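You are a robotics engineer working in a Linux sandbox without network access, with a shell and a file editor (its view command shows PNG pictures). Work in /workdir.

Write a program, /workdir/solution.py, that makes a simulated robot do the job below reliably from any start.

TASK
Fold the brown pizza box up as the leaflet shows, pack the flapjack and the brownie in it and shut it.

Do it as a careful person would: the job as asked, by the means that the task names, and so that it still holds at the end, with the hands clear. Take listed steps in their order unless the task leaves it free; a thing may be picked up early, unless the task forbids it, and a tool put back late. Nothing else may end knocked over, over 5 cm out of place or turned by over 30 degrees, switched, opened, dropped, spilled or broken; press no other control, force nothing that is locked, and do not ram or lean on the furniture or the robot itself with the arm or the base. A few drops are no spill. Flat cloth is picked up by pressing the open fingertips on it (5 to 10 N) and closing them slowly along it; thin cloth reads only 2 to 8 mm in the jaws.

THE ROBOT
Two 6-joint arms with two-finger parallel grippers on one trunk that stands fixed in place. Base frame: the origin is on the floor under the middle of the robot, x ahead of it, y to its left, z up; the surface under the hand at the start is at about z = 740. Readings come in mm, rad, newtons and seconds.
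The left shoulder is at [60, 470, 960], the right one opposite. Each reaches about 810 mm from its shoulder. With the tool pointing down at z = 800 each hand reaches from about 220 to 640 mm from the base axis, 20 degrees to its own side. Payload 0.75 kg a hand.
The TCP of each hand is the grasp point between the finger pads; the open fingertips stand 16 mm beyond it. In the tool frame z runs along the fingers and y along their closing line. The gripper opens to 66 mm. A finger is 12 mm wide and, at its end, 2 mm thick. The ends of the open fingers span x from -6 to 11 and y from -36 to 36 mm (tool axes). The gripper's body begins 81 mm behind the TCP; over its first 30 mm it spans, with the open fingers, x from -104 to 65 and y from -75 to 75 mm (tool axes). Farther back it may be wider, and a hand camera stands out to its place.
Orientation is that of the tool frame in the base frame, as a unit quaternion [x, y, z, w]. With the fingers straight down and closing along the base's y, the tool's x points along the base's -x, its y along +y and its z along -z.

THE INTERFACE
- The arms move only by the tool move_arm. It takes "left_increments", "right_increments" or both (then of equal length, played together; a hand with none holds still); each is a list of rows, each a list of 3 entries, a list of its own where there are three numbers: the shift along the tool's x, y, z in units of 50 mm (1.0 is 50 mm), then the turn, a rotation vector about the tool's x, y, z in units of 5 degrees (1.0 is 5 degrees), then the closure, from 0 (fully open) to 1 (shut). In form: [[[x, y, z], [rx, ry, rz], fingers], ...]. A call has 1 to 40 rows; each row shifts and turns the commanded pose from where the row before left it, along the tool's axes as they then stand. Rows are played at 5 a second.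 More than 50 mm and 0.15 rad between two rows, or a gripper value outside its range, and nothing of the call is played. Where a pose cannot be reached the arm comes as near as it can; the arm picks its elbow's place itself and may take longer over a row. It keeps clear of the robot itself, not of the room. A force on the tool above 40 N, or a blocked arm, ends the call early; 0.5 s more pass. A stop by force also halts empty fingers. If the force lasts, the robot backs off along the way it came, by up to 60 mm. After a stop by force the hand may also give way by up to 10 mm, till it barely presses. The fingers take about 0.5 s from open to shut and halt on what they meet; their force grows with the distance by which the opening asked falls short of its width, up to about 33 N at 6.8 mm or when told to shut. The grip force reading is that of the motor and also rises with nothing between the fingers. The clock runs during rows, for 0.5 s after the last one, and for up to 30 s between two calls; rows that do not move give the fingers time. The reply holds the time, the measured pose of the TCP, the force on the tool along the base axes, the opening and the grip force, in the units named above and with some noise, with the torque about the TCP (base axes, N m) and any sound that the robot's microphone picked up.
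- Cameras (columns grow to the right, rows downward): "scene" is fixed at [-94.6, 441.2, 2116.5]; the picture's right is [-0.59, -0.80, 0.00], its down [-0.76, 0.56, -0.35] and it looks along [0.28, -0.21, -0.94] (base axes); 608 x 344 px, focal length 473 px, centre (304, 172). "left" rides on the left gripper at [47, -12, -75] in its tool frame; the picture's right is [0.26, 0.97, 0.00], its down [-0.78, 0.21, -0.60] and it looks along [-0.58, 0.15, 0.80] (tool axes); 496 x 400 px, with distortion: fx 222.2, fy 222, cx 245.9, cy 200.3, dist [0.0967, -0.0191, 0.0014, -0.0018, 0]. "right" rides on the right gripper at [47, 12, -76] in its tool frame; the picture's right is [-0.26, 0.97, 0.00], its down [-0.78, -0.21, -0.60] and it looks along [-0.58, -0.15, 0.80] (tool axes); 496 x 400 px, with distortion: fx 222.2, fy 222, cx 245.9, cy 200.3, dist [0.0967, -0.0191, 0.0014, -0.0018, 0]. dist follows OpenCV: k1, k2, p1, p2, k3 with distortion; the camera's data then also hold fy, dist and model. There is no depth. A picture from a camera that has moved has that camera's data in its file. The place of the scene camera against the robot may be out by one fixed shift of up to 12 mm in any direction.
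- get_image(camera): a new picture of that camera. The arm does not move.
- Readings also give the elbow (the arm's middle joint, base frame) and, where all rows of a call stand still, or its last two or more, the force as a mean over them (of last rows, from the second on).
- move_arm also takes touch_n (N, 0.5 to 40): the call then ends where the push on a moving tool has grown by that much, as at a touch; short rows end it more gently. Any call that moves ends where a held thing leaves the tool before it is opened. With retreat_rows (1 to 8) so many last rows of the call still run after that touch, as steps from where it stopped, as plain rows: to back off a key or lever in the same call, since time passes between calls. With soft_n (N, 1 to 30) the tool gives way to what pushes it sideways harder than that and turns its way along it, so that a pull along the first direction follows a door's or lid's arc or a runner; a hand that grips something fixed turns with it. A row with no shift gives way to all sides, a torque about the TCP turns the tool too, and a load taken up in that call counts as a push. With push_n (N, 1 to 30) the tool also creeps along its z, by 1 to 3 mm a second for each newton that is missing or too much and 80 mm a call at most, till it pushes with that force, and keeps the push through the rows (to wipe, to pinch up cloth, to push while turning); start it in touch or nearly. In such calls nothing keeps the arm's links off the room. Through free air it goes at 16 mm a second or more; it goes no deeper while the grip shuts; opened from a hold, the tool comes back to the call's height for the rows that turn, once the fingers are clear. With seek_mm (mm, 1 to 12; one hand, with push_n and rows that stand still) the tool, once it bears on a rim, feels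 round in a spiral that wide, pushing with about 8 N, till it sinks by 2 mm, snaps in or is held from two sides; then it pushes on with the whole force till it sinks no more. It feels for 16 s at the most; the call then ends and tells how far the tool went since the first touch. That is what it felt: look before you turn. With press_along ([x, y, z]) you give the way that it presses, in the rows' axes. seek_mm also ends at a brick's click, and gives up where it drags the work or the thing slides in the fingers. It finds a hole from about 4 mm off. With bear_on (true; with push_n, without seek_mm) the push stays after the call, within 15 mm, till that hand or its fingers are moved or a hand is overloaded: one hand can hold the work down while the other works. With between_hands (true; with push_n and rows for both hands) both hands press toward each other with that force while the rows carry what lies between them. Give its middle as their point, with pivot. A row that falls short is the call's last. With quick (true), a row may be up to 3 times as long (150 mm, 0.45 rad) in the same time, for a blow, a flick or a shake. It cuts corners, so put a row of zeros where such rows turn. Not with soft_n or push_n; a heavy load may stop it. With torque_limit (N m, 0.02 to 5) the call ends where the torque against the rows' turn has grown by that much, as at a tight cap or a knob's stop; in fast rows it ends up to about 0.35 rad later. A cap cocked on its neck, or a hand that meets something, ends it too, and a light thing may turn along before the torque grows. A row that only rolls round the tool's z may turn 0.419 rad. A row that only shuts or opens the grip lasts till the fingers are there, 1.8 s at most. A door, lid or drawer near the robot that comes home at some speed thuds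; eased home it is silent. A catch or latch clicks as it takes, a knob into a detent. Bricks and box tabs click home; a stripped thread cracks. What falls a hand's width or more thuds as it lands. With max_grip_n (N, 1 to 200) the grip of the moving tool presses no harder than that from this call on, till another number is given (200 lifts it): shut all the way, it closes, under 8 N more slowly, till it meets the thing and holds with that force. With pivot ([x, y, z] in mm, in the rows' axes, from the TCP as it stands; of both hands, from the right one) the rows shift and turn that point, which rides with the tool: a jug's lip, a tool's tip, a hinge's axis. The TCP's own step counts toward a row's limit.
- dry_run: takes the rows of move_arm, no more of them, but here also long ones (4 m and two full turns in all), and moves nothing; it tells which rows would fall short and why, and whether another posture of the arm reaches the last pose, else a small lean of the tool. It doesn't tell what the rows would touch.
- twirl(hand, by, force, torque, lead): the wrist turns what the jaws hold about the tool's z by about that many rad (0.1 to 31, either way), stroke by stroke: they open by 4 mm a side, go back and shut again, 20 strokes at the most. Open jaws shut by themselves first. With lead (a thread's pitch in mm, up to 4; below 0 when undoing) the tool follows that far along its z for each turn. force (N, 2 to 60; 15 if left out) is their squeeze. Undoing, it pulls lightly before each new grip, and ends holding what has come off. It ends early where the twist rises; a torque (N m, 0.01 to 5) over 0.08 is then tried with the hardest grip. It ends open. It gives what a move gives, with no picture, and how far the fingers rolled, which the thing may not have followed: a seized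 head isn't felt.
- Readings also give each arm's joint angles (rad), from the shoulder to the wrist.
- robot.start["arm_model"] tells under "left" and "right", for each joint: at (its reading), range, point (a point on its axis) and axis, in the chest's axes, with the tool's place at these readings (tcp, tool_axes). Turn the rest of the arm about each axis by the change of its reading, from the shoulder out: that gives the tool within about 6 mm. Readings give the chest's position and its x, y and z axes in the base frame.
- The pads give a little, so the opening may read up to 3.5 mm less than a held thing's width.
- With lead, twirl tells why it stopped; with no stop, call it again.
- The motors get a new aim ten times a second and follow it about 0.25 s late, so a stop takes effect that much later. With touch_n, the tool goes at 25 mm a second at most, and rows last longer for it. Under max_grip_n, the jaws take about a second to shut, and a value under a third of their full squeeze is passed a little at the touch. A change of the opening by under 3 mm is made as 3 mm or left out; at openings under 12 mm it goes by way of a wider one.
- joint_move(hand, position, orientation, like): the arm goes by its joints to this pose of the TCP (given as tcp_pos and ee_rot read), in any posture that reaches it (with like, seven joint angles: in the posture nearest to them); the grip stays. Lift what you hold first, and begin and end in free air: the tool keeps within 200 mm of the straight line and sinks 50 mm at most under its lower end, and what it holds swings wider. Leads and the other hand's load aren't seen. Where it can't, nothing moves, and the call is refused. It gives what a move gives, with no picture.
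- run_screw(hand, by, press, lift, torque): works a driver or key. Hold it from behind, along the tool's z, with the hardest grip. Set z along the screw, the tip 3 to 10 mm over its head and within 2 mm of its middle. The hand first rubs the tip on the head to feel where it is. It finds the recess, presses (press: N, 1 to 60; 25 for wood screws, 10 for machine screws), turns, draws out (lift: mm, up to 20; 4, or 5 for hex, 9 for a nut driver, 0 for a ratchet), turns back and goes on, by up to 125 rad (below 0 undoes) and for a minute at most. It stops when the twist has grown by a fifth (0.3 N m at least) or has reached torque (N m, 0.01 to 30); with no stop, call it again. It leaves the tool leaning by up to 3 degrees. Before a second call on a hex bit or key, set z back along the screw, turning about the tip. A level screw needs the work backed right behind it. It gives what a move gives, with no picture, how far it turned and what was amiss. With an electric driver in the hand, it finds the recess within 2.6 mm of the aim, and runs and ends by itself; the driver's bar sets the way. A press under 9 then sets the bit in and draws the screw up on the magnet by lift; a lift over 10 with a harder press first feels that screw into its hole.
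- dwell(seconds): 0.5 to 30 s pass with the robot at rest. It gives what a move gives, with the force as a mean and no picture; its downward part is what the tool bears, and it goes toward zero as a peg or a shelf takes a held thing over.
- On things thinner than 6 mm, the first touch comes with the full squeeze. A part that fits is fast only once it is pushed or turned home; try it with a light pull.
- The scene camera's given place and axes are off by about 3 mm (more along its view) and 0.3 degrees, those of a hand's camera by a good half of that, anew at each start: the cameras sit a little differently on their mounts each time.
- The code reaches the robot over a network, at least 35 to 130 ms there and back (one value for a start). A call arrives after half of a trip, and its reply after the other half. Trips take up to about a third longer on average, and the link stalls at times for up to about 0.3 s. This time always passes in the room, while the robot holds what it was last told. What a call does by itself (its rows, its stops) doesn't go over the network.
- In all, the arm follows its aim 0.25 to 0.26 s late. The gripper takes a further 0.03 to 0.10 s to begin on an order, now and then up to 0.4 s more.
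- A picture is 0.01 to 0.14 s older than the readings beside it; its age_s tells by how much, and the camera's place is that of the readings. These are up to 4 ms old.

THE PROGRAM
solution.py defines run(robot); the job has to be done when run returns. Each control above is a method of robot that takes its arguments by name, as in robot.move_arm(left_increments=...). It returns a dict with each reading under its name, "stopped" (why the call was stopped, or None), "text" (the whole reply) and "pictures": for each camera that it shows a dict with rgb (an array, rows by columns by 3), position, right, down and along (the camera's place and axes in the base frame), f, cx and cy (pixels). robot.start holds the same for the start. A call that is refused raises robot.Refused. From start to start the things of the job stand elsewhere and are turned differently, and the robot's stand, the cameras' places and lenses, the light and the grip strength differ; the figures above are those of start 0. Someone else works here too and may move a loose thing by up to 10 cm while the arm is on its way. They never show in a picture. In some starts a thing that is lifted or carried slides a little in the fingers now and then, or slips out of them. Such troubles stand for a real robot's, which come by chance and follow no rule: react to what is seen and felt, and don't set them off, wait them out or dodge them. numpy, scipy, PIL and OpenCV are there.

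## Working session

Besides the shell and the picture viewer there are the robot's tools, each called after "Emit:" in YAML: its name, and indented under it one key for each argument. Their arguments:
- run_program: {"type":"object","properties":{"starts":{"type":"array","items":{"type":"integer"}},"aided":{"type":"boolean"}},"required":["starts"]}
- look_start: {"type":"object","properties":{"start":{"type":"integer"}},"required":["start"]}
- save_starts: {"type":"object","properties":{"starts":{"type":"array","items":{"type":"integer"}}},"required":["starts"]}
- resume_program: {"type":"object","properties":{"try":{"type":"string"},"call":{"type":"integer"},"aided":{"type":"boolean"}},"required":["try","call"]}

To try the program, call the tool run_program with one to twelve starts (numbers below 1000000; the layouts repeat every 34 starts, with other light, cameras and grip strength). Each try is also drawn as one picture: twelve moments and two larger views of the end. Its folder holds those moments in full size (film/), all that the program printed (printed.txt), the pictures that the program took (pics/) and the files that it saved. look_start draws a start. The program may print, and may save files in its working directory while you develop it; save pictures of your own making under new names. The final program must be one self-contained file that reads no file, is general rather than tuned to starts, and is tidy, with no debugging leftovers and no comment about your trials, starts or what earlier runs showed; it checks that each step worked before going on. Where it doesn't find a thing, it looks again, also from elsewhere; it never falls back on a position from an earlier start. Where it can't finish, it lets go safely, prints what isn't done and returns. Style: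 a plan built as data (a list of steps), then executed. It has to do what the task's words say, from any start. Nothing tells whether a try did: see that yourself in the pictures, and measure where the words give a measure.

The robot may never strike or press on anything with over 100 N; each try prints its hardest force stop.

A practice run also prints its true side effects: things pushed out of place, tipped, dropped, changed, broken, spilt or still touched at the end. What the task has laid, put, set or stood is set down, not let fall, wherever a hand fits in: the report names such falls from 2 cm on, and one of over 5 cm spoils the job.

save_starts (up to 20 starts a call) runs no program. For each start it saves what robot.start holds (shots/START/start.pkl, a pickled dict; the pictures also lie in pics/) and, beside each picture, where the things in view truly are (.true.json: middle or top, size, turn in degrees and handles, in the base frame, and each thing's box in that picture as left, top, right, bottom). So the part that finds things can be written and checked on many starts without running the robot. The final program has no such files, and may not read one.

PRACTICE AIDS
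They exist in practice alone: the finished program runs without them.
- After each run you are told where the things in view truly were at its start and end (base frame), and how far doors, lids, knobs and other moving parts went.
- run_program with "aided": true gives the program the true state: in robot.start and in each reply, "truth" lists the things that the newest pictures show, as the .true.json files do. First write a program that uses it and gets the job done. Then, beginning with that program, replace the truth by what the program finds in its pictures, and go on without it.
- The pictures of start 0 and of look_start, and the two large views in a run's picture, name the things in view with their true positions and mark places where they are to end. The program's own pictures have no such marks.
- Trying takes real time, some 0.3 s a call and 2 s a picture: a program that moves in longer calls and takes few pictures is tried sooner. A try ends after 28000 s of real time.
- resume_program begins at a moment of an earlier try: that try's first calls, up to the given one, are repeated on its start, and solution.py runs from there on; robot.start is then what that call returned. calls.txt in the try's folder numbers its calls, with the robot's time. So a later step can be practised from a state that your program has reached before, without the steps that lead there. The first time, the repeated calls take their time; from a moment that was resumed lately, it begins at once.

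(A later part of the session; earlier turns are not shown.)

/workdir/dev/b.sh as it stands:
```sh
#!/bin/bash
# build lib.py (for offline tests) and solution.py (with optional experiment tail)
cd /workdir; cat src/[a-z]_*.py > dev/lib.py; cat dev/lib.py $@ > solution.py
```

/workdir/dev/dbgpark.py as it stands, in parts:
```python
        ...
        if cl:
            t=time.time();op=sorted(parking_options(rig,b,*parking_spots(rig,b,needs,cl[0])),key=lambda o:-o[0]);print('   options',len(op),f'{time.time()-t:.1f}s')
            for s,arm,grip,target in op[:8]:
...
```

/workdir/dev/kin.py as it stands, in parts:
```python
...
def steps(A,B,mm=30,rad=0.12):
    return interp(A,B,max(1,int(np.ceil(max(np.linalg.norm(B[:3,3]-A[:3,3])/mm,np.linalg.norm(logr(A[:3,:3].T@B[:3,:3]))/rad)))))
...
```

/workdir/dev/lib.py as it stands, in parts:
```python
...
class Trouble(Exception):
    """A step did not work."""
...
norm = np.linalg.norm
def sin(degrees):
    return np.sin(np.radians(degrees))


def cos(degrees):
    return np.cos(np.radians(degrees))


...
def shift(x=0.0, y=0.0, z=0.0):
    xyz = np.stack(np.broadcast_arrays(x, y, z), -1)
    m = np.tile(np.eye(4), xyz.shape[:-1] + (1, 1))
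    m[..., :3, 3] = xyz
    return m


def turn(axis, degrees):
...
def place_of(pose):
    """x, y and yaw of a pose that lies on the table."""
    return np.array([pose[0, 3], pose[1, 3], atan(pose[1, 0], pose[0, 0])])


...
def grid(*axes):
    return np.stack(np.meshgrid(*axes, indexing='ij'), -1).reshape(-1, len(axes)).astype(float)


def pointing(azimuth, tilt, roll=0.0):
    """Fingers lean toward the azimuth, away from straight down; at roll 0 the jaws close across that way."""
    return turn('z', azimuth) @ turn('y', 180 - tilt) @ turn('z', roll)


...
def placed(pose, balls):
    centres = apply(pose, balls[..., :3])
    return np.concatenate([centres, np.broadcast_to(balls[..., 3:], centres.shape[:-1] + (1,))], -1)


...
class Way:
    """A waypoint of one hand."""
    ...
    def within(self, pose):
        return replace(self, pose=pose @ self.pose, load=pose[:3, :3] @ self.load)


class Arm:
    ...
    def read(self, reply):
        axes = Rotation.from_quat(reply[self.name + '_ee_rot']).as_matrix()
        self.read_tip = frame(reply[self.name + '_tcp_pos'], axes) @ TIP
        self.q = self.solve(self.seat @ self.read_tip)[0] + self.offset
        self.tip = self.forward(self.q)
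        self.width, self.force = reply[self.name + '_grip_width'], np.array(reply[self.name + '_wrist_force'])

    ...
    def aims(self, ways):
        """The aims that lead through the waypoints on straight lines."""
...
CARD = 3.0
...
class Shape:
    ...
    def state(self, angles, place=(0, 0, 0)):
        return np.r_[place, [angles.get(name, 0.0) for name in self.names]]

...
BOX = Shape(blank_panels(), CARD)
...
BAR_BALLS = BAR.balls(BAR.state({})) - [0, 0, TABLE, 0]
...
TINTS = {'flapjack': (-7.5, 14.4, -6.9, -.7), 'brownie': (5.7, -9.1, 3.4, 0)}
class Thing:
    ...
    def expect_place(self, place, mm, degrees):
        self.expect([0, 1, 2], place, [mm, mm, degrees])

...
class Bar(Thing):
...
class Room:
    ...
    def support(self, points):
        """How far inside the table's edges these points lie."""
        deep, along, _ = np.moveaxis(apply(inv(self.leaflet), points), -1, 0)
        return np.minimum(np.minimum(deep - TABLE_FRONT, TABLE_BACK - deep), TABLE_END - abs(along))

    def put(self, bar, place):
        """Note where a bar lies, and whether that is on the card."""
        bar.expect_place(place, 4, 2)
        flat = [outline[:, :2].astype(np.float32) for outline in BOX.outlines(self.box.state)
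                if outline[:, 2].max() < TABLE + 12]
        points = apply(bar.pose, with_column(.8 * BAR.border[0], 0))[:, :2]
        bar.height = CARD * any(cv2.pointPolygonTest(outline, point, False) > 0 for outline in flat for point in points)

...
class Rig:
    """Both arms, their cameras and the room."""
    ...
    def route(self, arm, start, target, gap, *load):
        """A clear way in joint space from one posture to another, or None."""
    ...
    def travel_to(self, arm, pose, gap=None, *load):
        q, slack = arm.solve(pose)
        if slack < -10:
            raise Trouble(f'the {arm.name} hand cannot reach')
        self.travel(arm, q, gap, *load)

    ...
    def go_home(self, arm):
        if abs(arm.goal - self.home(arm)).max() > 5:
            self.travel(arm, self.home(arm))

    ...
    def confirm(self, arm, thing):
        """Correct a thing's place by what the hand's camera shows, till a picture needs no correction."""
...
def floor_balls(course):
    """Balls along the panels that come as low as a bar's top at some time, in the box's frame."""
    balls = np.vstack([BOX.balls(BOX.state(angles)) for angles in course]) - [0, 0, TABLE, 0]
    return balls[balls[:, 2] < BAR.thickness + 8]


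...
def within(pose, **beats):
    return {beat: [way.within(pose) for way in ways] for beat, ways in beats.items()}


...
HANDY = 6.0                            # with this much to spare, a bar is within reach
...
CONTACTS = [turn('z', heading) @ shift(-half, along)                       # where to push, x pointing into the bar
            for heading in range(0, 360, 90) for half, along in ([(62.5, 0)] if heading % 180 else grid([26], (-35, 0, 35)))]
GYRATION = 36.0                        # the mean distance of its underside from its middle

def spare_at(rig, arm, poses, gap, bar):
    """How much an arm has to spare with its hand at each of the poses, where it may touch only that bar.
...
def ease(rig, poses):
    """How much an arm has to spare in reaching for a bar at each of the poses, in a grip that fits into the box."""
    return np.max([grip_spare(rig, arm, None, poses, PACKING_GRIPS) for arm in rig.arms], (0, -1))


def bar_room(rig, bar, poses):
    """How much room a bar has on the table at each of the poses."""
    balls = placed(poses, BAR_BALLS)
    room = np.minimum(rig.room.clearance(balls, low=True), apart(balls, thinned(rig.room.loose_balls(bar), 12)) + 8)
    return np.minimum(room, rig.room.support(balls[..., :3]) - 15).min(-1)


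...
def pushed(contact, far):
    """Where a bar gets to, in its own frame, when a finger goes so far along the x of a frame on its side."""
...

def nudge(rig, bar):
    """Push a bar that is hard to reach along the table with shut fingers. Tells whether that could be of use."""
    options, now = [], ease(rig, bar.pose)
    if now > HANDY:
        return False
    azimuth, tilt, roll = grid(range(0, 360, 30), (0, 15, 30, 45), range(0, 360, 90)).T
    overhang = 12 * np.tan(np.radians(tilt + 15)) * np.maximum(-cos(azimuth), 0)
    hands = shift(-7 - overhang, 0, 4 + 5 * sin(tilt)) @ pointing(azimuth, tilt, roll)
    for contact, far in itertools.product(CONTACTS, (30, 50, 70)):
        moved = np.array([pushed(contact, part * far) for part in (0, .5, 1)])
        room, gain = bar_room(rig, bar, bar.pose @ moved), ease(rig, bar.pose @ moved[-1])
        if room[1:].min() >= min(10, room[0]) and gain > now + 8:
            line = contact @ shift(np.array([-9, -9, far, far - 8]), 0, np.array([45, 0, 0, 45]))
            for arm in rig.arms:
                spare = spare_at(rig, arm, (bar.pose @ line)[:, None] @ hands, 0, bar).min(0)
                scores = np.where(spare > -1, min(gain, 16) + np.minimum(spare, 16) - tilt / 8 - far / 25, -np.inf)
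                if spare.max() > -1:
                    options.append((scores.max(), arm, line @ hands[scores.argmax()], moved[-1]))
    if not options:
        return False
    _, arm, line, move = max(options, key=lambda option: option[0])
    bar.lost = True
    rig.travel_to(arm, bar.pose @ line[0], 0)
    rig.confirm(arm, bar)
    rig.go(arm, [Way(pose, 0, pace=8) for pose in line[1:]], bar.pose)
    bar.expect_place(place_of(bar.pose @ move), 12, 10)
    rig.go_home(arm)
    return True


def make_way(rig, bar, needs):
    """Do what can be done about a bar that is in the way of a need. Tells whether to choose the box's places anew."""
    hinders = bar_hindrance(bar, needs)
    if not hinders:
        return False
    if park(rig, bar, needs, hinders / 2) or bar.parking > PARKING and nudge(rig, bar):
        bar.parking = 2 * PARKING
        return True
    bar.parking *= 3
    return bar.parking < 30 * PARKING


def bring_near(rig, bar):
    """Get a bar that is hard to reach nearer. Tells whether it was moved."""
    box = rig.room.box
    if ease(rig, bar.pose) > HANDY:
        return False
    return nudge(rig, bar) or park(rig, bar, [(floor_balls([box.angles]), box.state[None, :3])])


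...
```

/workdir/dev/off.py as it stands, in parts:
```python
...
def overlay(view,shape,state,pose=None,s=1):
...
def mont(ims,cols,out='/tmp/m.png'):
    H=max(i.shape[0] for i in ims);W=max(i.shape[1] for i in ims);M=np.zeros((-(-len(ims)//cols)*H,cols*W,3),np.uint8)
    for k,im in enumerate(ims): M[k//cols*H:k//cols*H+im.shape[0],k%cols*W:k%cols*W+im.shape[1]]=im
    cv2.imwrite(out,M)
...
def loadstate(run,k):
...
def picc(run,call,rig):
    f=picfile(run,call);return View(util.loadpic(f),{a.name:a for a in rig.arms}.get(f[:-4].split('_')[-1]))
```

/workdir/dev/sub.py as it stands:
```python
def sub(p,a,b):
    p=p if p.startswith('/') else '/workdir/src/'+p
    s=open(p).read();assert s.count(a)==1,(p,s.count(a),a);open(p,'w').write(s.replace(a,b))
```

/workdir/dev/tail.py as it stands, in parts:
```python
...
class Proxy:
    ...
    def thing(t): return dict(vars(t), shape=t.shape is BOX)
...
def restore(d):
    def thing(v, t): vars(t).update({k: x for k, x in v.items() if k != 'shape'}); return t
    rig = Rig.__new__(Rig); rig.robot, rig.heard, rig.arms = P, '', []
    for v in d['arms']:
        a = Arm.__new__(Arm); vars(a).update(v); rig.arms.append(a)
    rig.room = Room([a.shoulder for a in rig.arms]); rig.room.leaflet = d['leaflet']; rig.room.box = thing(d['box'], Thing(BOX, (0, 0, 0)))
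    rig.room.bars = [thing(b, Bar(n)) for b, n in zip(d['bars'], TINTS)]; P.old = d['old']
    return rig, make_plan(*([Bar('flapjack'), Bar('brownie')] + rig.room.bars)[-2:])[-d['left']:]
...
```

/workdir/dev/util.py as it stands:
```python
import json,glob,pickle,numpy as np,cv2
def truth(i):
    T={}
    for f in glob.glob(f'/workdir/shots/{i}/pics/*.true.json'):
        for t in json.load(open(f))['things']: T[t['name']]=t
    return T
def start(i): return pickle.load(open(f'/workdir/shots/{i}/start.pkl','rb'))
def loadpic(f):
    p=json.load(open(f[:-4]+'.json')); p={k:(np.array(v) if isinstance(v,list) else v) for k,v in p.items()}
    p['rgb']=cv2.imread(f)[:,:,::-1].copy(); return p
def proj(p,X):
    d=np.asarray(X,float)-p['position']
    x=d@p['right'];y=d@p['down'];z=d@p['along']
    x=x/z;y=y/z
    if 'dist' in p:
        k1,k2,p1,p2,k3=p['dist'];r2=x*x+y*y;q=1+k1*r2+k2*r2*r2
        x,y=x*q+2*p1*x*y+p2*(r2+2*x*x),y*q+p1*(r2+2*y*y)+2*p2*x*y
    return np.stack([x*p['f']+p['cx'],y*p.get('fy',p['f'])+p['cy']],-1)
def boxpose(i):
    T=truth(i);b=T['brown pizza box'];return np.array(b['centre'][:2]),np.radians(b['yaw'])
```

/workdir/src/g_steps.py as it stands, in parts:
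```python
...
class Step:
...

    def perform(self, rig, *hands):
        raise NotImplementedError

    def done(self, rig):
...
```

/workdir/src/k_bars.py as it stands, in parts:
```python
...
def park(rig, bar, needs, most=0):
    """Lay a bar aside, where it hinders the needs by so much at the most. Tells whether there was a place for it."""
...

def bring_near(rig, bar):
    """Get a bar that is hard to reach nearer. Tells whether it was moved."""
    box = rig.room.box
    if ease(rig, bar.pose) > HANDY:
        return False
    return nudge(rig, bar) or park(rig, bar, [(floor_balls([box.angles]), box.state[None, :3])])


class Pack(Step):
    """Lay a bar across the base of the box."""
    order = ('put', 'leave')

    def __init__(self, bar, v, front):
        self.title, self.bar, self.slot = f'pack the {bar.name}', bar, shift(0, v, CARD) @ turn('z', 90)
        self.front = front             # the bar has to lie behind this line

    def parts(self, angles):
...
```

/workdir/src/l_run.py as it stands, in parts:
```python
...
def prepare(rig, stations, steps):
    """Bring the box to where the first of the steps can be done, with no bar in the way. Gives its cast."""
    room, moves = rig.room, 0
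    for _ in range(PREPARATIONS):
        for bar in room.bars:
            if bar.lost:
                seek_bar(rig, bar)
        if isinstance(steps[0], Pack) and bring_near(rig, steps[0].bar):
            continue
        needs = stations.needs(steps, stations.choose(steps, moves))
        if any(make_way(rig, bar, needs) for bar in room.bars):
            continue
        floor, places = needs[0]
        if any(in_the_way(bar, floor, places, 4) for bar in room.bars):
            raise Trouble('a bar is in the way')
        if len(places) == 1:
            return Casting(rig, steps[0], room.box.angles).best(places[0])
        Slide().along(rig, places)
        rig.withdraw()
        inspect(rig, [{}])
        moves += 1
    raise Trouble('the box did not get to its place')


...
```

```bash
cd /workdir; cat > /tmp/t.py <<'E'
from sub import sub
s=open('src/k_bars.py').read()
a=s.index('def nudge');b=s.index('def make_way')
s=s[:a]+'''def stroke(rig, arm, bar, contact, far):
    """The poses, in the bar's frame, by which shut fingers best push so far at a contact, and their merit.
    The fingers may lean differently at the two ends."""
    azimuth, roll, tilt = grid(range(0, 360, 20), range(0, 360, 90), NUDGE_TILTS).T
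    overhang = 12 * np.tan(np.radians(tilt + 15)) * np.maximum(-cos(azimuth), 0)
    hands = shift(-7 - overhang, 0, 4 + 5 * sin(tilt)) @ pointing(azimuth, tilt, roll)
    points = contact @ shift(np.array([-9, -9, far, far - 8]), 0, np.array([45, 0, 0, 45]))
    poses = (points[:, None] @ hands).reshape(2, 2, -1, len(NUDGE_TILTS), 4, 4)
    spare = spare_at(rig, arm, bar.pose @ poses, 0, bar).min(1)
    merit = np.where(spare > -1, np.minimum(spare, 16) - NUDGE_TILTS / 8, -np.inf)
    k = merit.max(2).min(0).argmax()
    return merit.max(2)[:, k].min(), np.vstack([poses[end, :, k, merit[end, k].argmax()] for end in (0, 1)])


def nudge(rig, bar):
    """Push a bar that is hard to reach along the table with shut fingers. Tells whether that could be of use."""
    options, now = [], ease(rig, bar.pose)
    if now > HANDY:
        return False
    for contact, far in itertools.product(CONTACTS, (30, 50, 70)):
        moved = np.array([pushed(contact, part * far) for part in (0, .5, 1)])
        room, gain = bar_room(rig, bar, bar.pose @ moved), ease(rig, bar.pose @ moved[-1])
        if room[1:].min() >= min(10, room[0] - 3) and gain > now + 8:
            for arm in rig.arms:
                merit, line = stroke(rig, arm, bar, contact, far)
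                options += [(merit + min(gain, 16) - far / 25, arm, line, moved[-1])] * int(merit > -np.inf)
    if not options:
        return False
    _, arm, line, move = max(options, key=lambda option: option[0])
    bar.lost = True
    rig.travel_to(arm, bar.pose @ line[0], 0)
    rig.confirm(arm, bar)
    rig.go(arm, [Way(pose, 0, pace=8) for pose in line[1:]], bar.pose)
    bar.expect_place(place_of(bar.pose @ move), 12, 10)
    rig.go_home(arm)
    return True


'''+s[b:]
s=s.replace('''GYRATION = 36.0 ''','''NUDGE_TILTS = np.arange(0, 49, 8)
GYRATION = 36.0 ''')
open('src/k_bars.py','w').write(s)
E
./py /tmp/t.py; dev/b.sh; cat > dev/reachtest.py <<'E'
from off import *
import lib
rnd=np.random.default_rng(1)
def fake_move(rig,arm,bar,grip,target,h): rig.room.put(bar,place_of(target))
lib.move_bar=fake_move
def go(self,arm,ways,within=np.eye(4),**k): arm.aims([w.within(within) for w in ways])
def travel(self,arm,target,gap=None,*l):
    if self.route(arm,arm.goal,target,arm.gap if gap is None else gap,*l) is None: raise Trouble('no way')
    arm.goal=arm.q=target
Rig.go=go;Rig.travel=travel;Rig.confirm=lambda *a:None
for run,k,pos in (('069_start38',13,(622,56,-3)),('069_start39',12,(711,-307,5))):
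    rig,plan=loadstate(run,k);bar=rig.room.bars[0];base=bar.state[:3].copy();res=[]
    if k==13: base=np.array([588,52,27])
    for n in range(14):
        a=rnd.uniform(-100,100)+(-40 if k==13 else 20)
        p=pos if n==0 else base+[100*cos(a),100*sin(a),rnd.uniform(-40,40)]
        bar.state[:3]=p;bar.handed_on=False
        if rig.room.support(placed(bar.pose,BAR_BALLS)[:,:3]).min()<0 or bar_room(rig,bar,bar.pose)<-10: continue
        t=time.time();m=0
        try:
            while m<5 and bring_near(rig,bar): m+=1
        except Trouble as e: m=str(e)
        print(np.round(p),'dist',min(norm(np.array(p[:2])-a.shoulder[:2]) for a in rig.arms).round(),'moves',m,bar.state[:3].round(),'ease',ease(rig,bar.pose).round(),f'{time.time()-t:.1f}s')
E
./py dev/reachtest.py
```

```text
[622  56  -3] dist 698.0 moves 2 [560.  50.  30.] ease 18.0 0.9s
[652. 129.  -1.] dist 683.0 moves 1 [619. 121.  50.] ease 14.0 0.2s
[653. 128.  12.] dist 684.0 moves 1 [622. 113.  63.] ease 11.0 0.2s
[645. -30.  53.] dist 732.0 moves 0 [645. -30.  53.] ease -76.0 0.6s
[641. -33.  31.] dist 727.0 moves 3 [529.  17.  31.] ease 16.0 0.5s
[518. -19.  47.] dist 642.0 moves 0 [518. -19.  47.] ease 8.0 0.0s
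[672.  -2.  13.] dist 771.0 moves 0 [672.  -2.  13.] ease -104.0 0.6s
[683.  82.  11.] dist 734.0 moves 0 [683.  82.  11.] ease -76.0 0.5s
[653. -24.  -2.] dist 742.0 moves 0 [653. -24.  -2.] ease -89.0 0.5s
[639. -34.   3.] dist 725.0 moves 1 [635.  36.   3.] ease -66.0 0.7s
[592. -48.  47.] dist 679.0 moves 1 [576. -78.  98.] ease 18.0 0.2s
[599. -47.  26.] dist 685.0 moves 2 [555.  43.  26.] ease 17.0 0.4s
[644. 135.  64.] dist 673.0 moves 0 [644. 135.  64.] ease 6.0 0.0s
[688.  61.  30.] dist 749.0 moves 0 [688.  61.  30.] ease -68.0 0.6s
[ 711 -307    5] dist 671.0 moves 1 [ 677. -302.  -46.] ease 19.0 0.2s
[ 712. -239.  -30.] dist 691.0 moves 2 [ 650. -280.  -30.] ease 20.0 1.5s
[ 691. -208.   23.] dist 683.0 moves 1 [ 718. -187.   74.] ease -50.0 1.4s
[ 693. -211.   34.] dist 684.0 moves 1 [ 703. -195.   54.] ease -60.0 1.7s
[ 717. -258.  -35.] dist 691.0 moves 2 [ 680. -250.  -90.] ease 15.0 1.7s
[ 686. -204.   29.] dist 680.0 moves 3 [ 650. -280.  150.] ease 20.0 2.0s
[ 698. -216.  -19.] dist 687.0 moves 1 [ 669. -197.  -70.] ease 8.0 0.2s
[ 623. -178.    1.] dist 634.0 moves 1 [ 607. -171.  -19.] ease 19.0 0.3s
[ 712. -240.   21.] dist 691.0 moves 1 [ 740. -221.   72.] ease -56.0 1.6s
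[ 675. -195.   23.] dist 673.0 moves 2 [ 701. -208.  126.] ease -8.0 1.8s
```

```bash
cd /workdir; cat > /tmp/t.py <<'E'
from sub import sub
s=open('src/k_bars.py').read()
a=s.index('def bring_near');b=s.index('class Pack')
s=s[:a]+s[b:]
open('src/k_bars.py','w').write(s)
sub('k_bars.py','''        self.title, self.bar, self.slot = f'pack the {bar.name}', bar, shift(0, v, CARD) @ turn('z', 90)
        self.front = front             # the bar has to lie behind this line
''','''        self.bar, self.slot = bar, shift(0, v, CARD) @ turn('z', 90)
        self.front = front             # the bar has to lie behind this line

    @property
    def title(self):
        return f'pack the {self.bar.name}'

    def make_ready(self, rig, later):
        """A bar that is hard to reach waits till the other is out of the way, and is then brought nearer."""
        box, spare = rig.room.box, ease(rig, self.bar.pose)
        if spare > HANDY:
            return False
        if isinstance(later[0], Pack) and ease(rig, later[0].bar.pose) > spare:
            self.bar, later[0].bar = later[0].bar, self.bar
            return True
        return nudge(rig, self.bar) or park(rig, self.bar, [(floor_balls([box.angles]), box.state[None, :3])])
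''')
sub('l_run.py','''        if isinstance(steps[0], Pack) and bring_near(rig, steps[0].bar):
''','''        if steps[0].make_ready(rig, steps[1:]):
''')
sub('g_steps.py','''    def perform(self, rig, *hands):
        raise NotImplementedError
''','''    def make_ready(self, rig, later):
        """Do one thing that has to come first, and tell whether there was any."""
        return False

    def perform(self, rig, *hands):
        raise NotImplementedError
''')
E
./py /tmp/t.py; python3 - <<'E'
s=open('/workdir/dev/tail.py').read()
s=s.replace("rig.room.bars = [thing(b, Bar(n)) for b, n in zip(d['bars'], TINTS)]","rig.room.bars = [thing(b, Bar(b['name'])) for b in d['bars']]")
open('/workdir/dev/tail.py','w').write(s)
E
for s in 34 35 36 43 38 39; do echo "#### $s"; grep -E "flick|finger \[|push lag|TROUBLE" runs/069_start$s/log.txt | sed 's/  */ /g; s/\. / /g; s/\.\]/]/g; s/\[ /[/g' | grep -E "flick|push|TROUB" | cut -c1-150; done
```

```text
#### 34
[83 229s] l push lag[-2 1 1] F[15 -3 -2] w66 
[84 231s] l flick lag[2 2 -1] F[15 -3 7] w66 H[-3 -1 -0] [-5 2 28] RS=48 x=359
[120 320s] l push lag[2 2 -0] F[-18 10 5] w66 
[121 322s] l flick lag[-12 2 -14] F[-17 3 4] w66 H[-4 -2 0] [7 -2 28] LS=33
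[295 810s] l push lag[-1 2 0] F[18 -1 -1] w66 
[296 812s] l flick lag[-22 -0 -11] F[6 0 1] w66 H[4 0 -0] [-9 -1 20] rw=75 x=409
[326 897s] r push lag[1 -3 -1] F[-17 -5 2] w66 
[327 900s] r flick lag[-8 -2 -10] F[-16 -2 4] w66 H[-1 -0 -1] [12 -4 25] lw=38
[348 958s] l push lag[-13 -29 6] F[-1 1 0] w66 
[348 958s] TROUBLE in perform: the finger rode over the edge 
[367 998s] l push lag[-4 -3 1] F[-2 15 4] w66 
[368 1000s] l flick lag[-4 4 -3] F[-2 13 7] w66 H[2 2 -0] [4 -5 29] FL=46
#### 35
[67 201s] l push lag[-4 -0 0] F[13 -4 -2] w66 
[68 204s] l flick lag[4 5 -7] F[13 -3 5] w66 H[-2 -2 -0] [-7 1 26] RS=41 x=436 yaw=36
[106 292s] r push lag[2 2 1] F[-16 0 0] w66 
[107 294s] r flick lag[-6 3 -6] F[-17 -0 8] w66 H[-0 2 -0] [12 -9 27] LS=42
[287 822s] l push lag[-4 1 1] F[15 3 2] w66 
[288 825s] l flick lag[10 -0 -12] F[14 1 2] w66 H[-0 -2 -0] [-4 -4 26] rw=33
[308 883s] r push lag[2 2 0] F[-17 4 -0] w66 
[309 886s] r flick lag[-8 2 -10] F[-19 4 8] w66 H[0 2 -0] [6 -6 23] lw=38
[329 944s] l push lag[2 -2 1] F[4 18 1] w66 x=673
[330 946s] l flick lag[1 5 -4] F[5 19 10] w66 H[1 -3 -0] [0 -10 23] FL=44
#### 36
[81 220s] r push lag[-0 -2 0] F[16 2 -2] w66 
[82 223s] r flick lag[-0 -3 0] F[14 2 9] w66 H[0 1 -0] [-3 -4 25] RS=52
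[118 307s] l push lag[1 1 -0] F[-16 4 0] w66 x=421
[119 309s] l flick lag[-8 1 -9] F[-13 -1 3] w66 H[2 2 -0] [7 -2 24] LS=39
[285 797s] l push lag[-2 2 1] F[16 2 1] w66 
[286 800s] l flick lag[-23 -4 -19] F[8 -0 2] w66 H[-2 0 -0] [-8 6 28] rw=74
[307 864s] r push lag[4 -2 1] F[-13 -5 2] w66 
[308 867s] r flick lag[-10 -2 -11] F[-13 2 2] w66 H[1 -1 1] [15 -4 28] lw=35
[330 925s] l push lag[-1 -2 0] F[-4 15 2] w66 
[331 927s] l flick lag[-1 -2 1] F[-2 12 9] w66 H[-1 1 -0] [3 -3 25] FL=54
#### 43
[115 281s] l push lag[-2 -5 2] F[13 -4 -2] w66 RS=2
[116 283s] l flick lag[-30 3 -5] F[0 -1 -2] w66 H[-2 0 -0] [-8 -0 25] RS=11
[152 376s] r push lag[3 -0 0] F[-12 -4 -1] w66 
[153 378s] r flick lag[-5 2 -4] F[-13 -6 5] w66 H[1 1 -0] [12 -1 26] LS=45 y=57
[319 866s] l push lag[-1 -1 1] F[16 4 1] w66 
[320 869s] l flick lag[5 -0 -5] F[15 3 5] w66 H[-1 -1 -0] [-3 -5 26] rw=43
[340 923s] r push lag[1 0 2] F[-16 0 -1] w66 y=147
[341 925s] r flick lag[-13 -0 -16] F[-18 5 4] w66 H[-0 -0 -0] [9 0 26] lw=28
[362 980s] r push lag[-1 -1 1] F[-2 16 0] w66 
[363 982s] r flick lag[-2 3 -3] F[-7 18 13] w66 H[1 1 -1] [-6 -15 25] FL=46
#### 38
[73 220s] TROUBLE in lay_bar: stopped in row 26 (left hand): the held thing left the tool; the commanded pose is now the measured one bx=620 bz=748 by
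[103 294s] l push lag[-3 1 -0] F[14 -3 -0] w66 
[104 296s] l flick lag[4 3 -4] F[13 -3 7] w66 H[3 0 0] [-3 -0 25] RS=45 x=372
[152 411s] r push lag[2 1 1] F[-21 0 2] w66 
[153 414s] r flick lag[-8 2 -8] F[-20 -2 7] w66 H[1 2 -0] [10 -4 27] LS=40
[334 944s] l push lag[-1 2 0] F[18 -4 -2] w66 
[335 946s] l flick lag[1 2 0] F[15 -0 9] w66 H[4 -4 -0] [-12 -2 24] rw=51
[355 1003s] r push lag[2 4 1] F[-19 -4 1] w66 
[356 1005s] r flick lag[-10 4 -11] F[-19 -3 6] w66 H[3 -3 0] [12 -4 27] lw=34
[374 1059s] l push lag[-2 -2 1] F[-5 15 2] w66 
[375 1061s] l flick lag[-2 2 -1] F[-3 13 8] w66 H[1 1 -1] [-5 -12 23] FL=49
[443 1259s] TROUBLE in prepare: no place on the table to pack the brownie 
[446 1269s] TROUBLE in prepare: no place on the table to pack the brownie 
[449 1276s] TROUBLE in prepare: no place on the table to pack the brownie 
[452 1284s] TROUBLE in prepare: no place on the table to pack the brownie 
#### 39
[78 209s] l push lag[-0 4 0] F[19 -0 1] w66 x=437
[79 212s] l flick lag[-2 5 2] F[15 1 9] w66 H[5 1 0] [-12 -5 21] RS=54
[113 297s] r push lag[2 -3 0] F[-16 -5 4] w66 
[114 300s] r flick lag[-14 -2 -16] F[-15 -0 2] w66 H[7 -4 -0] [10 -0 22] LS=30
[273 780s] l push lag[-1 -6 0] F[11 2 -0] w66 
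[274 782s] l flick lag[1 -5 -0] F[12 -3 6] w66 H[7 -5 -0] [-8 -3 29] rw=51
[305 866s] r push lag[2 -5 -0] F[-16 -9 4] w66 
[306 868s] r flick lag[-12 -4 -15] F[-14 2 1] w66 H[-0 -1 -1] [18 -5 24] lw=29
[326 927s] l push lag[-1 -3 0] F[-7 15 6] w66 
[327 930s] l flick lag[1 5 -6] F[-3 14 6] w66 H[1 -3 -0] [2 -7 24] FL=41 x=422
[367 1055s] TROUBLE in confirm: a thing is not where it was fx=645 fy=-287
[374 1074s] TROUBLE in prepare: no place on the table to pack the flapjack 
[377 1087s] TROUBLE in prepare: no place on the table to pack the flapjack 
[380 1096s] TROUBLE in prepare: no place on the table to pack the flapjack 
```

```bash
cd /workdir; dev/b.sh; sed -n '/== 14/,$p' runs/069_start43/log.txt | sed 's/  */ /g; s/\. / /g; s/\.\]/]/g; s/\[ /[/g' | cut -c1-170;  cat > /tmp/t.py <<'E'
from off import *
ims=[]
for run in ('069_start34','069_start43','069_start36'):
    rig,plan=loadstate(run,15)
    calls=[int(l.split()[0]) for l in open(f'runs/{run}/calls.txt') if 'get_image' in l]
    v=picc(run,calls[-2],rig)
    print(rig.room.box.state.round())
    im=overlay(v,BOX,rig.room.box.state,s=2);ims.append(im[60:660,150:850])
mont(ims,2)
E
./py /tmp/t.py
```

```text
[440 1194s] == 14 shut the lid
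[440 1194s] cast left spare 12 at [320 26 8]
[442 1199s] r confirm err [-7 -2 1] rb:91/86 WT:66/76 IW:100/103 
[443 1202s] r take lag[1 -0 -1] F[-3 -2 5] w2 x=328
[445 1215s] l raise lag[3 -1 -1] F[-2 2 -0] w0 rb=90 BW=90 LID=25
[447 1222s] r free lag[-2 -2 -3] F[2 2 -1] w26 
[448 1225s] l lower lag[-0 -2 0] F[0 -1 2] w0 LID=64
[450 1230s] r confirm err [-8 0 0] WT:66/76 IW:100/103 
[451 1232s] r catch lag[2 -1 -2] F[0 -1 1] w53 LID=67 FL=74
[452 1235s] l block lag[4 1 -2] F[-1 3 1] w0 FL=78 y=27 fx=325
[453 1237s] r curl lag[-0 1 -1] F[1 -1 -0] w40 LID=70 FL=117
[454 1240s] r tuck lag[-0 4 -1] F[-1 -1 2] w66 H[3 -2 -1] [-0 1 0] LID=78 FL=97 y=23 fy=58 by=-5
[455 1241s] r press lag[-2 0 -5] F[1 0 5] w66 LID=92 FL=88
[457 1251s] r off lag[3 2 2] F[0 -0 -2] w66 
[458 1253s] l leave lag[-0 -2 -2] F[-0 -1 -0] w0 BW=88
[465 1269s] inspect err [-9 5 1] WT:66/76 IW:100/103 BW:93/88 LID:82/92 FL:66/88 | 
[465 1269s] ALL DONE
[466 1269s] end 
[377. -26.  -8.  -0.  85.  76. 100.  93.  84.  64.  92.  95.  93.  90.  93.  96.  88.  90.]
[320.  28.   7.   0.  91.  66. 100.  93.  82.  66.  92.  93.  89.  90.  91.  92.  89.  90.]
[377. -25.  -8.   0.  91.  64. 100.  95.  81.  65.  91.  95.  92.  90.  93.  93.  92.  90.]
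```

View /tmp/m.png

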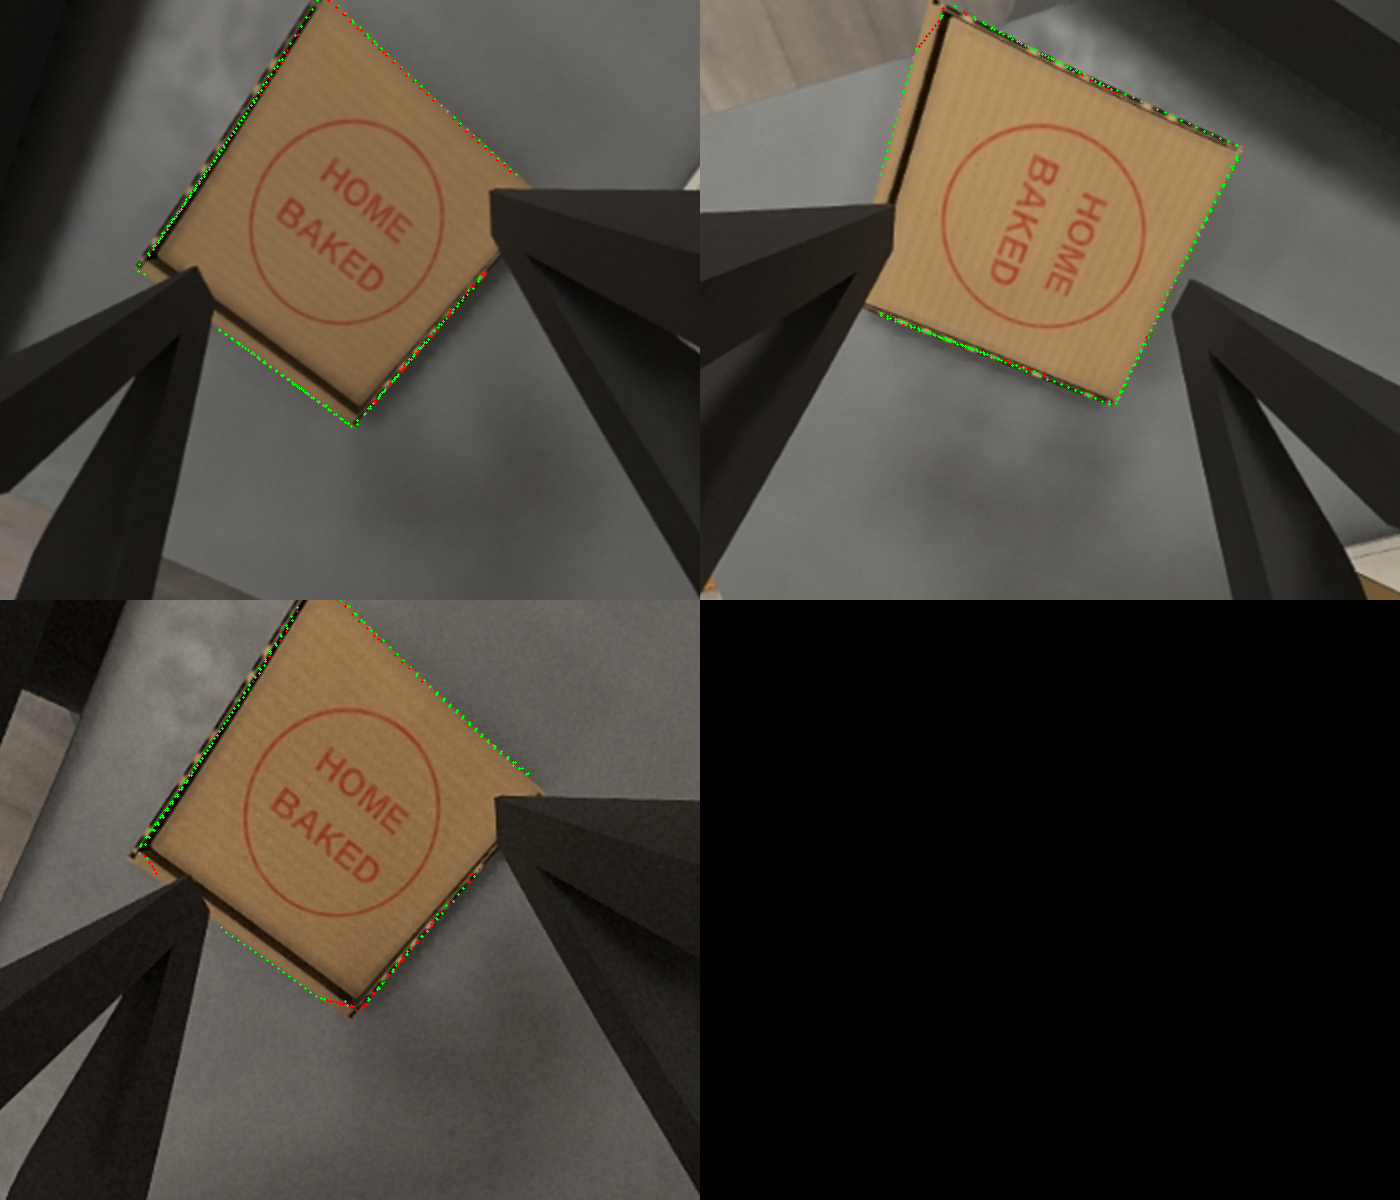

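```bash
cd /workdir; cat src/d_vision.py
```

```text
# ---------------------------------------------------------------- seeing

LEAFLET_WIDTH, LEAFLET_HEIGHT, LEAFLET_LEAN = 420.0, 265.0, 27.0
TABLE_FRONT, TABLE_BACK, TABLE_END = -450.0, 250.0, 650.0     # the table's edges, from the leaflet's lower edge
CELL = 4.0
MAP_X, MAP_Y = np.arange(-100, 1000, CELL), np.arange(-700, 900, CELL)
MAP = grid(MAP_X, MAP_Y).reshape(len(MAP_X), len(MAP_Y), 2)


class View:
    """A picture and the camera that took it."""

    def __init__(self, picture, arm=None):
        self.lens, self.arm = picture, arm
        self.read_q = arm.solve(arm.seat @ camera_pose(picture) @ inv(arm.mount))[0] if arm else None
        self.rgb = picture['rgb'].astype(np.float32)
        total = self.rgb.sum(2)
        self.brown = cv2.GaussianBlur((self.rgb[..., 0] - self.rgb[..., 2]) / (total + 30), (0, 0), .8)
        self.light = cv2.GaussianBlur(total / 3, (0, 0), .8)
        self.dark = .45 * np.percentile(self.light, 70)
        for side in (1, -1) if arm else ():
            self.hide((FINGER_CORNERS + [0, arm.width / 2, 0]) * [1, side, 1], arm.mount)

    def hide(self, corners, pose):
        """Black out what lies behind a body with these corners."""
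        for image in (self.light, self.brown):
            cv2.fillConvexPoly(image, cv2.convexHull(self.project(corners, pose).astype(np.int32)), 0)

    def of_bar(self, bar, box):
        """A copy in which this bar is browner than card, and the raised panels of the box are blacked out."""
        view, lit = copy(self), self.light > self.dark
        grey = np.percentile(self.brown[lit], 15)
        logs = np.log(cv2.GaussianBlur(self.rgb, (0, 0), 1) + 4)
        *weights, constant = TINTS[bar.name]
        tint = (logs - np.median(logs[lit & (self.brown <= grey + .01)], 0)) @ weights + constant
        view.alike = ndimage.grey_closing(np.minimum(vote(tint, .5, .3), vote(self.brown, grey + .06, .03)), 3)
        view.brown = self.brown + .04 * cv2.GaussianBlur(view.alike, (0, 0), .6)
        view.light = np.where(self.brown > grey + .08, np.maximum(self.light, self.dark + 1), self.light)
        for outline in BOX.outlines(box.state):
            if outline[:, 2].max() > TABLE + 20:
                view.hide(outline, self.pose)
        return view

    def hide_balls(self, balls):
        around = unit(grid(*[(-1, 0, 1)] * 3))
        for ball in placed(inv(self.pose), balls):
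            if ball[2] > 1.5 * ball[3]:
                self.hide(ball[:3] + ball[3] * around, np.eye(4))

    @property
    def pose(self):
        if self.arm is None:
            return camera_pose(self.lens)
        return self.arm.forward(self.read_q + self.arm.offset) @ self.arm.camera

    def project(self, points, pose):
        d = apply(inv(pose), points)
        depth = np.maximum(d[..., 2], 1)
        x, y = d[..., 0] / depth, d[..., 1] / depth
        k1, k2, p1, p2, _ = self.lens.get('dist', [0] * 5)
        r2 = np.minimum(x * x + y * y, 3)
        radial, near = 1 + k1 * r2 + k2 * r2 * r2, r2 < 3
        x, y = (x * radial + near * (2 * p1 * x * y + p2 * (r2 + 2 * x * x)),
                y * radial + near * (2 * p2 * x * y + p1 * (r2 + 2 * y * y)))
        f, fy = self.lens['f'], self.lens.get('fy', self.lens['f'])
        return np.stack([x * f + self.lens['cx'], y * fy + self.lens['cy']], -1).clip(-3e4, 3e4)

    def in_the_open(self, points):
        """Which points the robot's plate does not hide."""
        eye = self.pose[:3, 3]
        crossing = points[..., 0] + (eye[0] - points[..., 0]) * (PLATE_TOP - 15 - TABLE) / max(eye[2] - TABLE, 120)
        return crossing > PLATE_FRONT - 10

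    def silhouette(self, shape, state, pose):
        mask = np.zeros(self.light.shape, np.uint8)
        for part, border in zip(shape.parts(state), shape.border):
            for z in np.linspace(0, shape.thickness, 2 + int(shape.thickness / 4)):
                corners = self.project(apply(part, with_column(border, z)), pose)
                cv2.fillPoly(mask, [np.round(corners * 16).astype(np.int32)], 1, shift=4)
        return mask

    def agreement(self, shape, states, pose):
        """For each state of a thing, the brown pixels that it covers less the grey ones."""
        masks, lit = np.array([self.silhouette(shape, state, pose) for state in states]), self.light > self.dark
        level = (np.median(self.brown[lit & masks.all(0)]) + np.percentile(self.brown[lit], 15)) / 2
        return (masks * lit * vote(self.brown, level, .03)).sum((1, 2))

    def from_above(self, image, height=0.0):
        """The image laid out on the map of the table; not a number where it shows nothing."""
        points = with_column(MAP.reshape(-1, 2), TABLE + height)
        pixels = self.project(points, self.pose)
        pixels[~self.in_the_open(points)] = -9
        pixels = pixels.reshape(MAP.shape).astype(np.float32)
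        return cv2.remap(image, pixels, None, cv2.INTER_LINEAR, borderValue=[np.nan] * 3)


def sample(image, pixels, outside=np.nan):
    return ndimage.map_coordinates(image, [pixels[..., 1], pixels[..., 0]], output=float, order=1, cval=outside)


def match_outline(view, shape, state, pose, reach):
    """Look for the step from brown to grey across the shape's silhouette, up to so many pixels off.

    Gives the points of the rim that ought to show, their panels, the way outward in the picture,
    and the pixels where the step was found (not a number where none was).
    """
    parts = shape.parts(state)[shape.owner]

    def world(points, z):
        return apply(parts, with_column(points, z)[:, None])[:, 0]

    def pixels(points, z):
        return view.project(world(points, z), pose)

    middle = pixels(shape.rim, shape.thickness / 2)
    along = pixels(shape.rim + shape.normal[:, ::-1] * [-1, 1], shape.thickness / 2) - middle
    outward = unit(along[:, ::-1] * [-1, 1])
    facing = ((pixels(shape.rim + shape.normal, shape.thickness / 2) - middle) * outward).sum(1)
    outward *= np.sign(facing)[:, None]
    height = shape.thickness * (((pixels(shape.rim, shape.thickness) - middle) * outward).sum(1) > 0)
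    at = pixels(shape.rim, height)
    covered = view.silhouette(shape, state, pose)
    shows = (abs(facing) > .12 * norm(along, axis=1)) & view.in_the_open(world(shape.rim, 0))
    for step in (2, 4):
        shows &= sample(covered, at + step * outward, 1) < .3
    shows &= (sample(view.light, at + 3 * outward, 0) > view.dark) & (sample(view.light, at - 3 * outward, 0) > 0)
    at, outward = at[shows], outward[shows]

    steps = np.arange(-reach - 3, reach + 3.1, .5)
    line = at[:, None] + outward[:, None] * steps[:, None]
    brown, light = sample(view.brown, line), sample(view.light, line)
    clear = (brown[:, :-12] - brown[:, 12:] > .06) & (light[:, 12:] > view.dark)
    slope = np.where(clear, brown[:, 4:-8] - brown[:, 8:-4], 0)
    best, each = slope.argmax(1).clip(1, slope.shape[1] - 2), np.arange(len(at))
    before, peak, after = (slope[each, best + k] for k in (-1, 0, 1))
    found = (peak > .025) & (peak >= np.maximum(before, after))
    off = steps[6:-6][best] + .25 * (before - after) / np.minimum(before - 2 * peak + after, -1e-9)
    target = at + outward * np.where(found, off, np.nan)[:, None]
    return with_column(shape.rim, height)[shows], shape.owner[shows], outward, target


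@dataclass
class Fit:
    state: np.ndarray
    cov: np.ndarray
    camera: np.ndarray
    camera_cov: np.ndarray
    due: int                           # points of the rim that ought to lie on an edge in the picture
    hits: int                          # those that do

    @property
    def share(self):
        return self.hits / max(self.due, 1)


def fit_outline(view, shape, state, cov, camera_spread, reaches):
    """The state of a thing and the pose of the camera that best explain its silhouette in a picture."""
    size, pose = len(state), view.pose
    start = np.r_[state, np.zeros(6)]
    prior = np.diag(np.r_[np.zeros(size), np.asarray(camera_spread, float) ** -2])
    prior[:size, :size] = inv(cov)
    x, information, misses = start.copy(), prior, np.zeros(0)
    for reach in reaches:
        points, owner, outward, target = match_outline(view, shape, x[:size], pose @ from_vector(x[size:]), reach)
        found = np.isfinite(target[:, 0])
        misses = np.full(len(found), np.inf)
        if found.sum() < 8:
            break
        noise = max(.8, reach / 3)
        for _ in range(3):
            trials = x + .01 * np.vstack([np.zeros(len(x)), np.eye(len(x))])
            world = apply(shape.parts(trials[:, :size])[:, owner[found]], points[found, None])[..., 0, :]
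            cameras = pose @ np.array([from_vector(v) for v in trials[:, size:]])
            errors = ((view.project(world, cameras) - target[found]) * outward[found]).sum(-1)
            slopes = (errors[1:] - errors[0]) / .01
            weights = 1 / (1 + (errors[0] / max(.6, reach / 5)) ** 2) / noise ** 2
            information = prior + (slopes * weights) @ slopes.T
            x -= np.linalg.solve(information, slopes @ (weights * errors[0]) + prior @ (x - start))
        misses[found] = abs(errors[0])
    cov = inv(information)
    return Fit(x[:size], cov[:size, :size], pose @ from_vector(x[size:]), cov[size:, size:], len(misses),
               int((misses < 1.3).sum()))


def table_map(views):
    """Colours on the map, as multiples of the table's own; not a number where no picture shows anything."""
    layers = [np.full(MAP.shape[:2] + (3,), np.nan)]
    for view in views:
        brown, light, rgb = map(view.from_above, (view.brown, view.light, view.rgb))
        lit = (light > view.dark) & (norm(MAP - [400, 100], axis=-1) < 450)
        if lit.sum() > 300:
            grey = np.percentile(brown[lit], 20)
            shown = (light > view.dark) | (brown > grey + .1)
            layers.append(np.where(shown[..., None], rgb / np.median(rgb[lit & (brown <= grey + .01)], 0), np.nan))
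    layers = np.sort(layers, 0)
    count = np.isfinite(layers).sum(0, keepdims=True)
    return sum(np.take_along_axis(layers, k, 0)[0] for k in (count // 2, (count - 1) // 2)) / 2


def brownness(colours):
    return (colours[..., 0] - colours[..., 2]) / colours.sum(-1)


def vote(values, level, width):
    """From -1 well below the level to 1 well above it, and 0 where nothing is known."""
    return np.nan_to_num(np.clip((values - level) / width, -1, 1)).astype(np.float32)


def best_places(evidence, stencil, yaws, count, spacing):
    """The places (score, x, y, yaw) where a stencil, given for each yaw, agrees best with a map."""
    scores = np.array([cv2.filter2D(evidence, -1, stencil(yaw), borderType=cv2.BORDER_CONSTANT) for yaw in yaws])
    places = []
    for _ in range(count):
        k, i, j = np.unravel_index(scores.argmax(), scores.shape)
        places.append((scores[k, i, j], MAP_X[i], MAP_Y[j], yaws[k]))
        alike = abs(wrap(yaws - yaws[k])) < spacing[1]
        scores[alike[:, None, None] & (norm(MAP - MAP[i, j], axis=-1) < spacing[0])] = -np.inf
    return places


def footprint_stencil(shape, angles, fringe):
    """Weights that add up to 1 over the shape as seen from above, and to -1 over a fringe round it."""
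    def stencil(yaw):
        borders = [outline[:, 1::-1] / CELL for outline in shape.outlines(shape.state(angles, (0, 0, yaw)))]
        half = int(max(abs(b).max() for b in borders) + fringe / CELL + 2)
        inside = np.zeros((2 * half + 1,) * 2, np.uint8)
        for border in borders:
            cv2.fillPoly(inside, [np.round((border + half) * 16).astype(np.int32)], 1, shift=4)
        around = (ndimage.distance_transform_edt(1 - inside) <= fringe / CELL) & (inside == 0)
        return (inside / inside.sum() - around / around.sum()).astype(np.float32)
    return stencil


WIDE = (30, 30, 20, 12, 8, 5, 3, 3)
NARROW = (10, 10, 6, 4, 3, 3)
SCENE = [7, 7, 7, .3, .3, .3]          # how far a camera's pose may be out: the scene's,
LOOSE = [12, 12, 12, 4, 4, 4]          # a hand's before its arm is calibrated,
TIGHT = [1, 1, 1, .2, .2, .2]          # and after


def find_box(views, angles, yaws, hand_spread):
    """The box, folded by these angles, or None. The first view is the scene's."""
    evidence = vote(brownness(table_map(views)), .09, .03)
    best, most = None, 60
    for _, *place in best_places(evidence, footprint_stencil(BOX, angles, 40), yaws, 4, (60, 40)):
        box, score = Thing(BOX, place), 0
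        box.expect_place(place, 25, 6)
        box.expect_angles({name: angle for name, angle in angles.items() if angle}, 3)
        for view in views:
            fit = fit_outline(view, BOX, box.state, box.cov, *((hand_spread, WIDE) if view.arm else (SCENE, NARROW)))
            score += fit.hits * fit.share ** 2
            if fit.hits > 25 and fit.share > .45:
                box.state, box.cov = fit.state, fit.cov
        if score > most:
            best, most = box, score
    return best


def find_leaflet(colours):
    """A frame at the middle of the leaflet's lower edge, or None."""
    def stencil(yaw):
        cells = grid(*[np.arange(-70, 71) * CELL] * 2)
        deep, along = (cells @ turn('z', yaw)[:2, :2]).T
        within = abs(along) < LEAFLET_WIDTH / 2
        paper = within & (deep > 0) & (deep < 14)
        front = within & (deep < 0) & (deep > -24)
        ends = ~within & (abs(along) < LEAFLET_WIDTH / 2 + 50) & (abs(deep) < 14)
        return (paper / paper.sum() - (front / front.sum() + ends / ends.sum()) / 2).reshape(141, 141).astype(np.float32)

    score, *place = best_places(vote(colours[..., 2], 1.25, .2), stencil, np.arange(-90, 91, 1.5), 1, (0, 0))[0]
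    return on_table(*place) if score > 1 else None


def likeliest_place(views, room, bar):
    """Where on the table the views show most of a bar, and how well: 2 at best."""
    cells = with_column(MAP.reshape(-1, 2), TABLE)
    deep, along, _ = apply(inv(room.leaflet), cells).T
    beyond = (deep > -5) & (abs(along) < LEAFLET_WIDTH / 2 + deep / 3) | (room.support(cells) < -25)
    layers = []
    for view in views:
        view = view.of_bar(bar, room.box)
        layers.append(view.from_above(np.where(view.light > view.dark, view.alike, np.nan), BAR.thickness - 2))
    evidence = np.nansum(layers, 0) / np.isfinite(layers).sum(0).clip(1)
    evidence[beyond.reshape(evidence.shape)] = -1
    stencil = footprint_stencil(BAR, {}, 16)
    score, *place = best_places(evidence.astype(np.float32), stencil, np.arange(-90, 90, 6.), 1, (0, 0))[0]
    return place, score


def find_bar(views, room, bar):
    """Look for a bar in the views. Tells whether a hand's camera shows it."""
    place, score = likeliest_place(views, room, bar)
    found = Thing(BAR, place).roughly(8, 6)
    for view in views if score > .9 else ():
        fit = fit_outline(view.of_bar(bar, room.box), BAR, found.state, found.cov, TIGHT, NARROW)
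        if view.arm and fit.hits >= 20 and fit.share > .55:
            found.state, found.cov, bar.lost = fit.state, fit.cov, False
            room.put(bar, fit.state[:3])
    return not bar.lost


def calibrate(arms, views, blank):
    """Find the joint offsets and camera mounts that make all hand views agree on one flat blank. Tells whether they do."""
    joints, camera, seat = [1, .4, .55, 3, 1.8, 3], [1.3, 1.3, 3, .15, .15, .15], [4.5, 4.5, 1.5, .25, .25]
    spread = np.r_[np.tile(joints + camera + seat, 2), 30, 30, 6]
    place = blank.state[:3].copy()
    x = np.zeros(len(spread))

    def adopt(x):
        for arm, part in zip(arms, x[:-3].reshape(2, -1)):
            arm.offset, arm.camera = part[:6].copy(), arm.mount @ from_vector(part[6:12])
            arm.seat = shift(*arm.shoulder) @ from_vector(np.r_[part[12:], 0]) @ shift(*-arm.shoulder)
        blank.expect_place(place + x[-3:], .01, .001)

    def misfits(x):
        adopt(x)
        return np.concatenate([x / spread] + [weight @ to_vector(inv(blank.pose @ seen) @ view.pose)
                                              for view, seen, weight in sights])

    for reaches in (WIDE, WIDE[2:], NARROW):
        adopt(x)
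        sights = []
        for view in views:
            fit = fit_outline(view, BOX, blank.state, blank.cov, [20, 20, 20, 5, 5, 5], reaches)
            if fit.hits > 40 and fit.share > .55:
                cov = fit.camera_cov + np.diag([.4] * 3 + [.1] * 3) ** 2
                sights.append((view, inv(blank.pose) @ fit.camera, np.linalg.cholesky(inv(cov)).T))
        result = optimize.least_squares(misfits, x, loss='soft_l1', f_scale=2, x_scale=spread)
        x = result.x
    adopt(x)
    agree = [view.arm for view in views if fit_outline(view, BOX, blank.state, blank.cov, TIGHT, (3, 3)).share > .6]
    return len(agree) >= .75 * len(views) and all(agree.count(arm) >= 4 for arm in arms)
```

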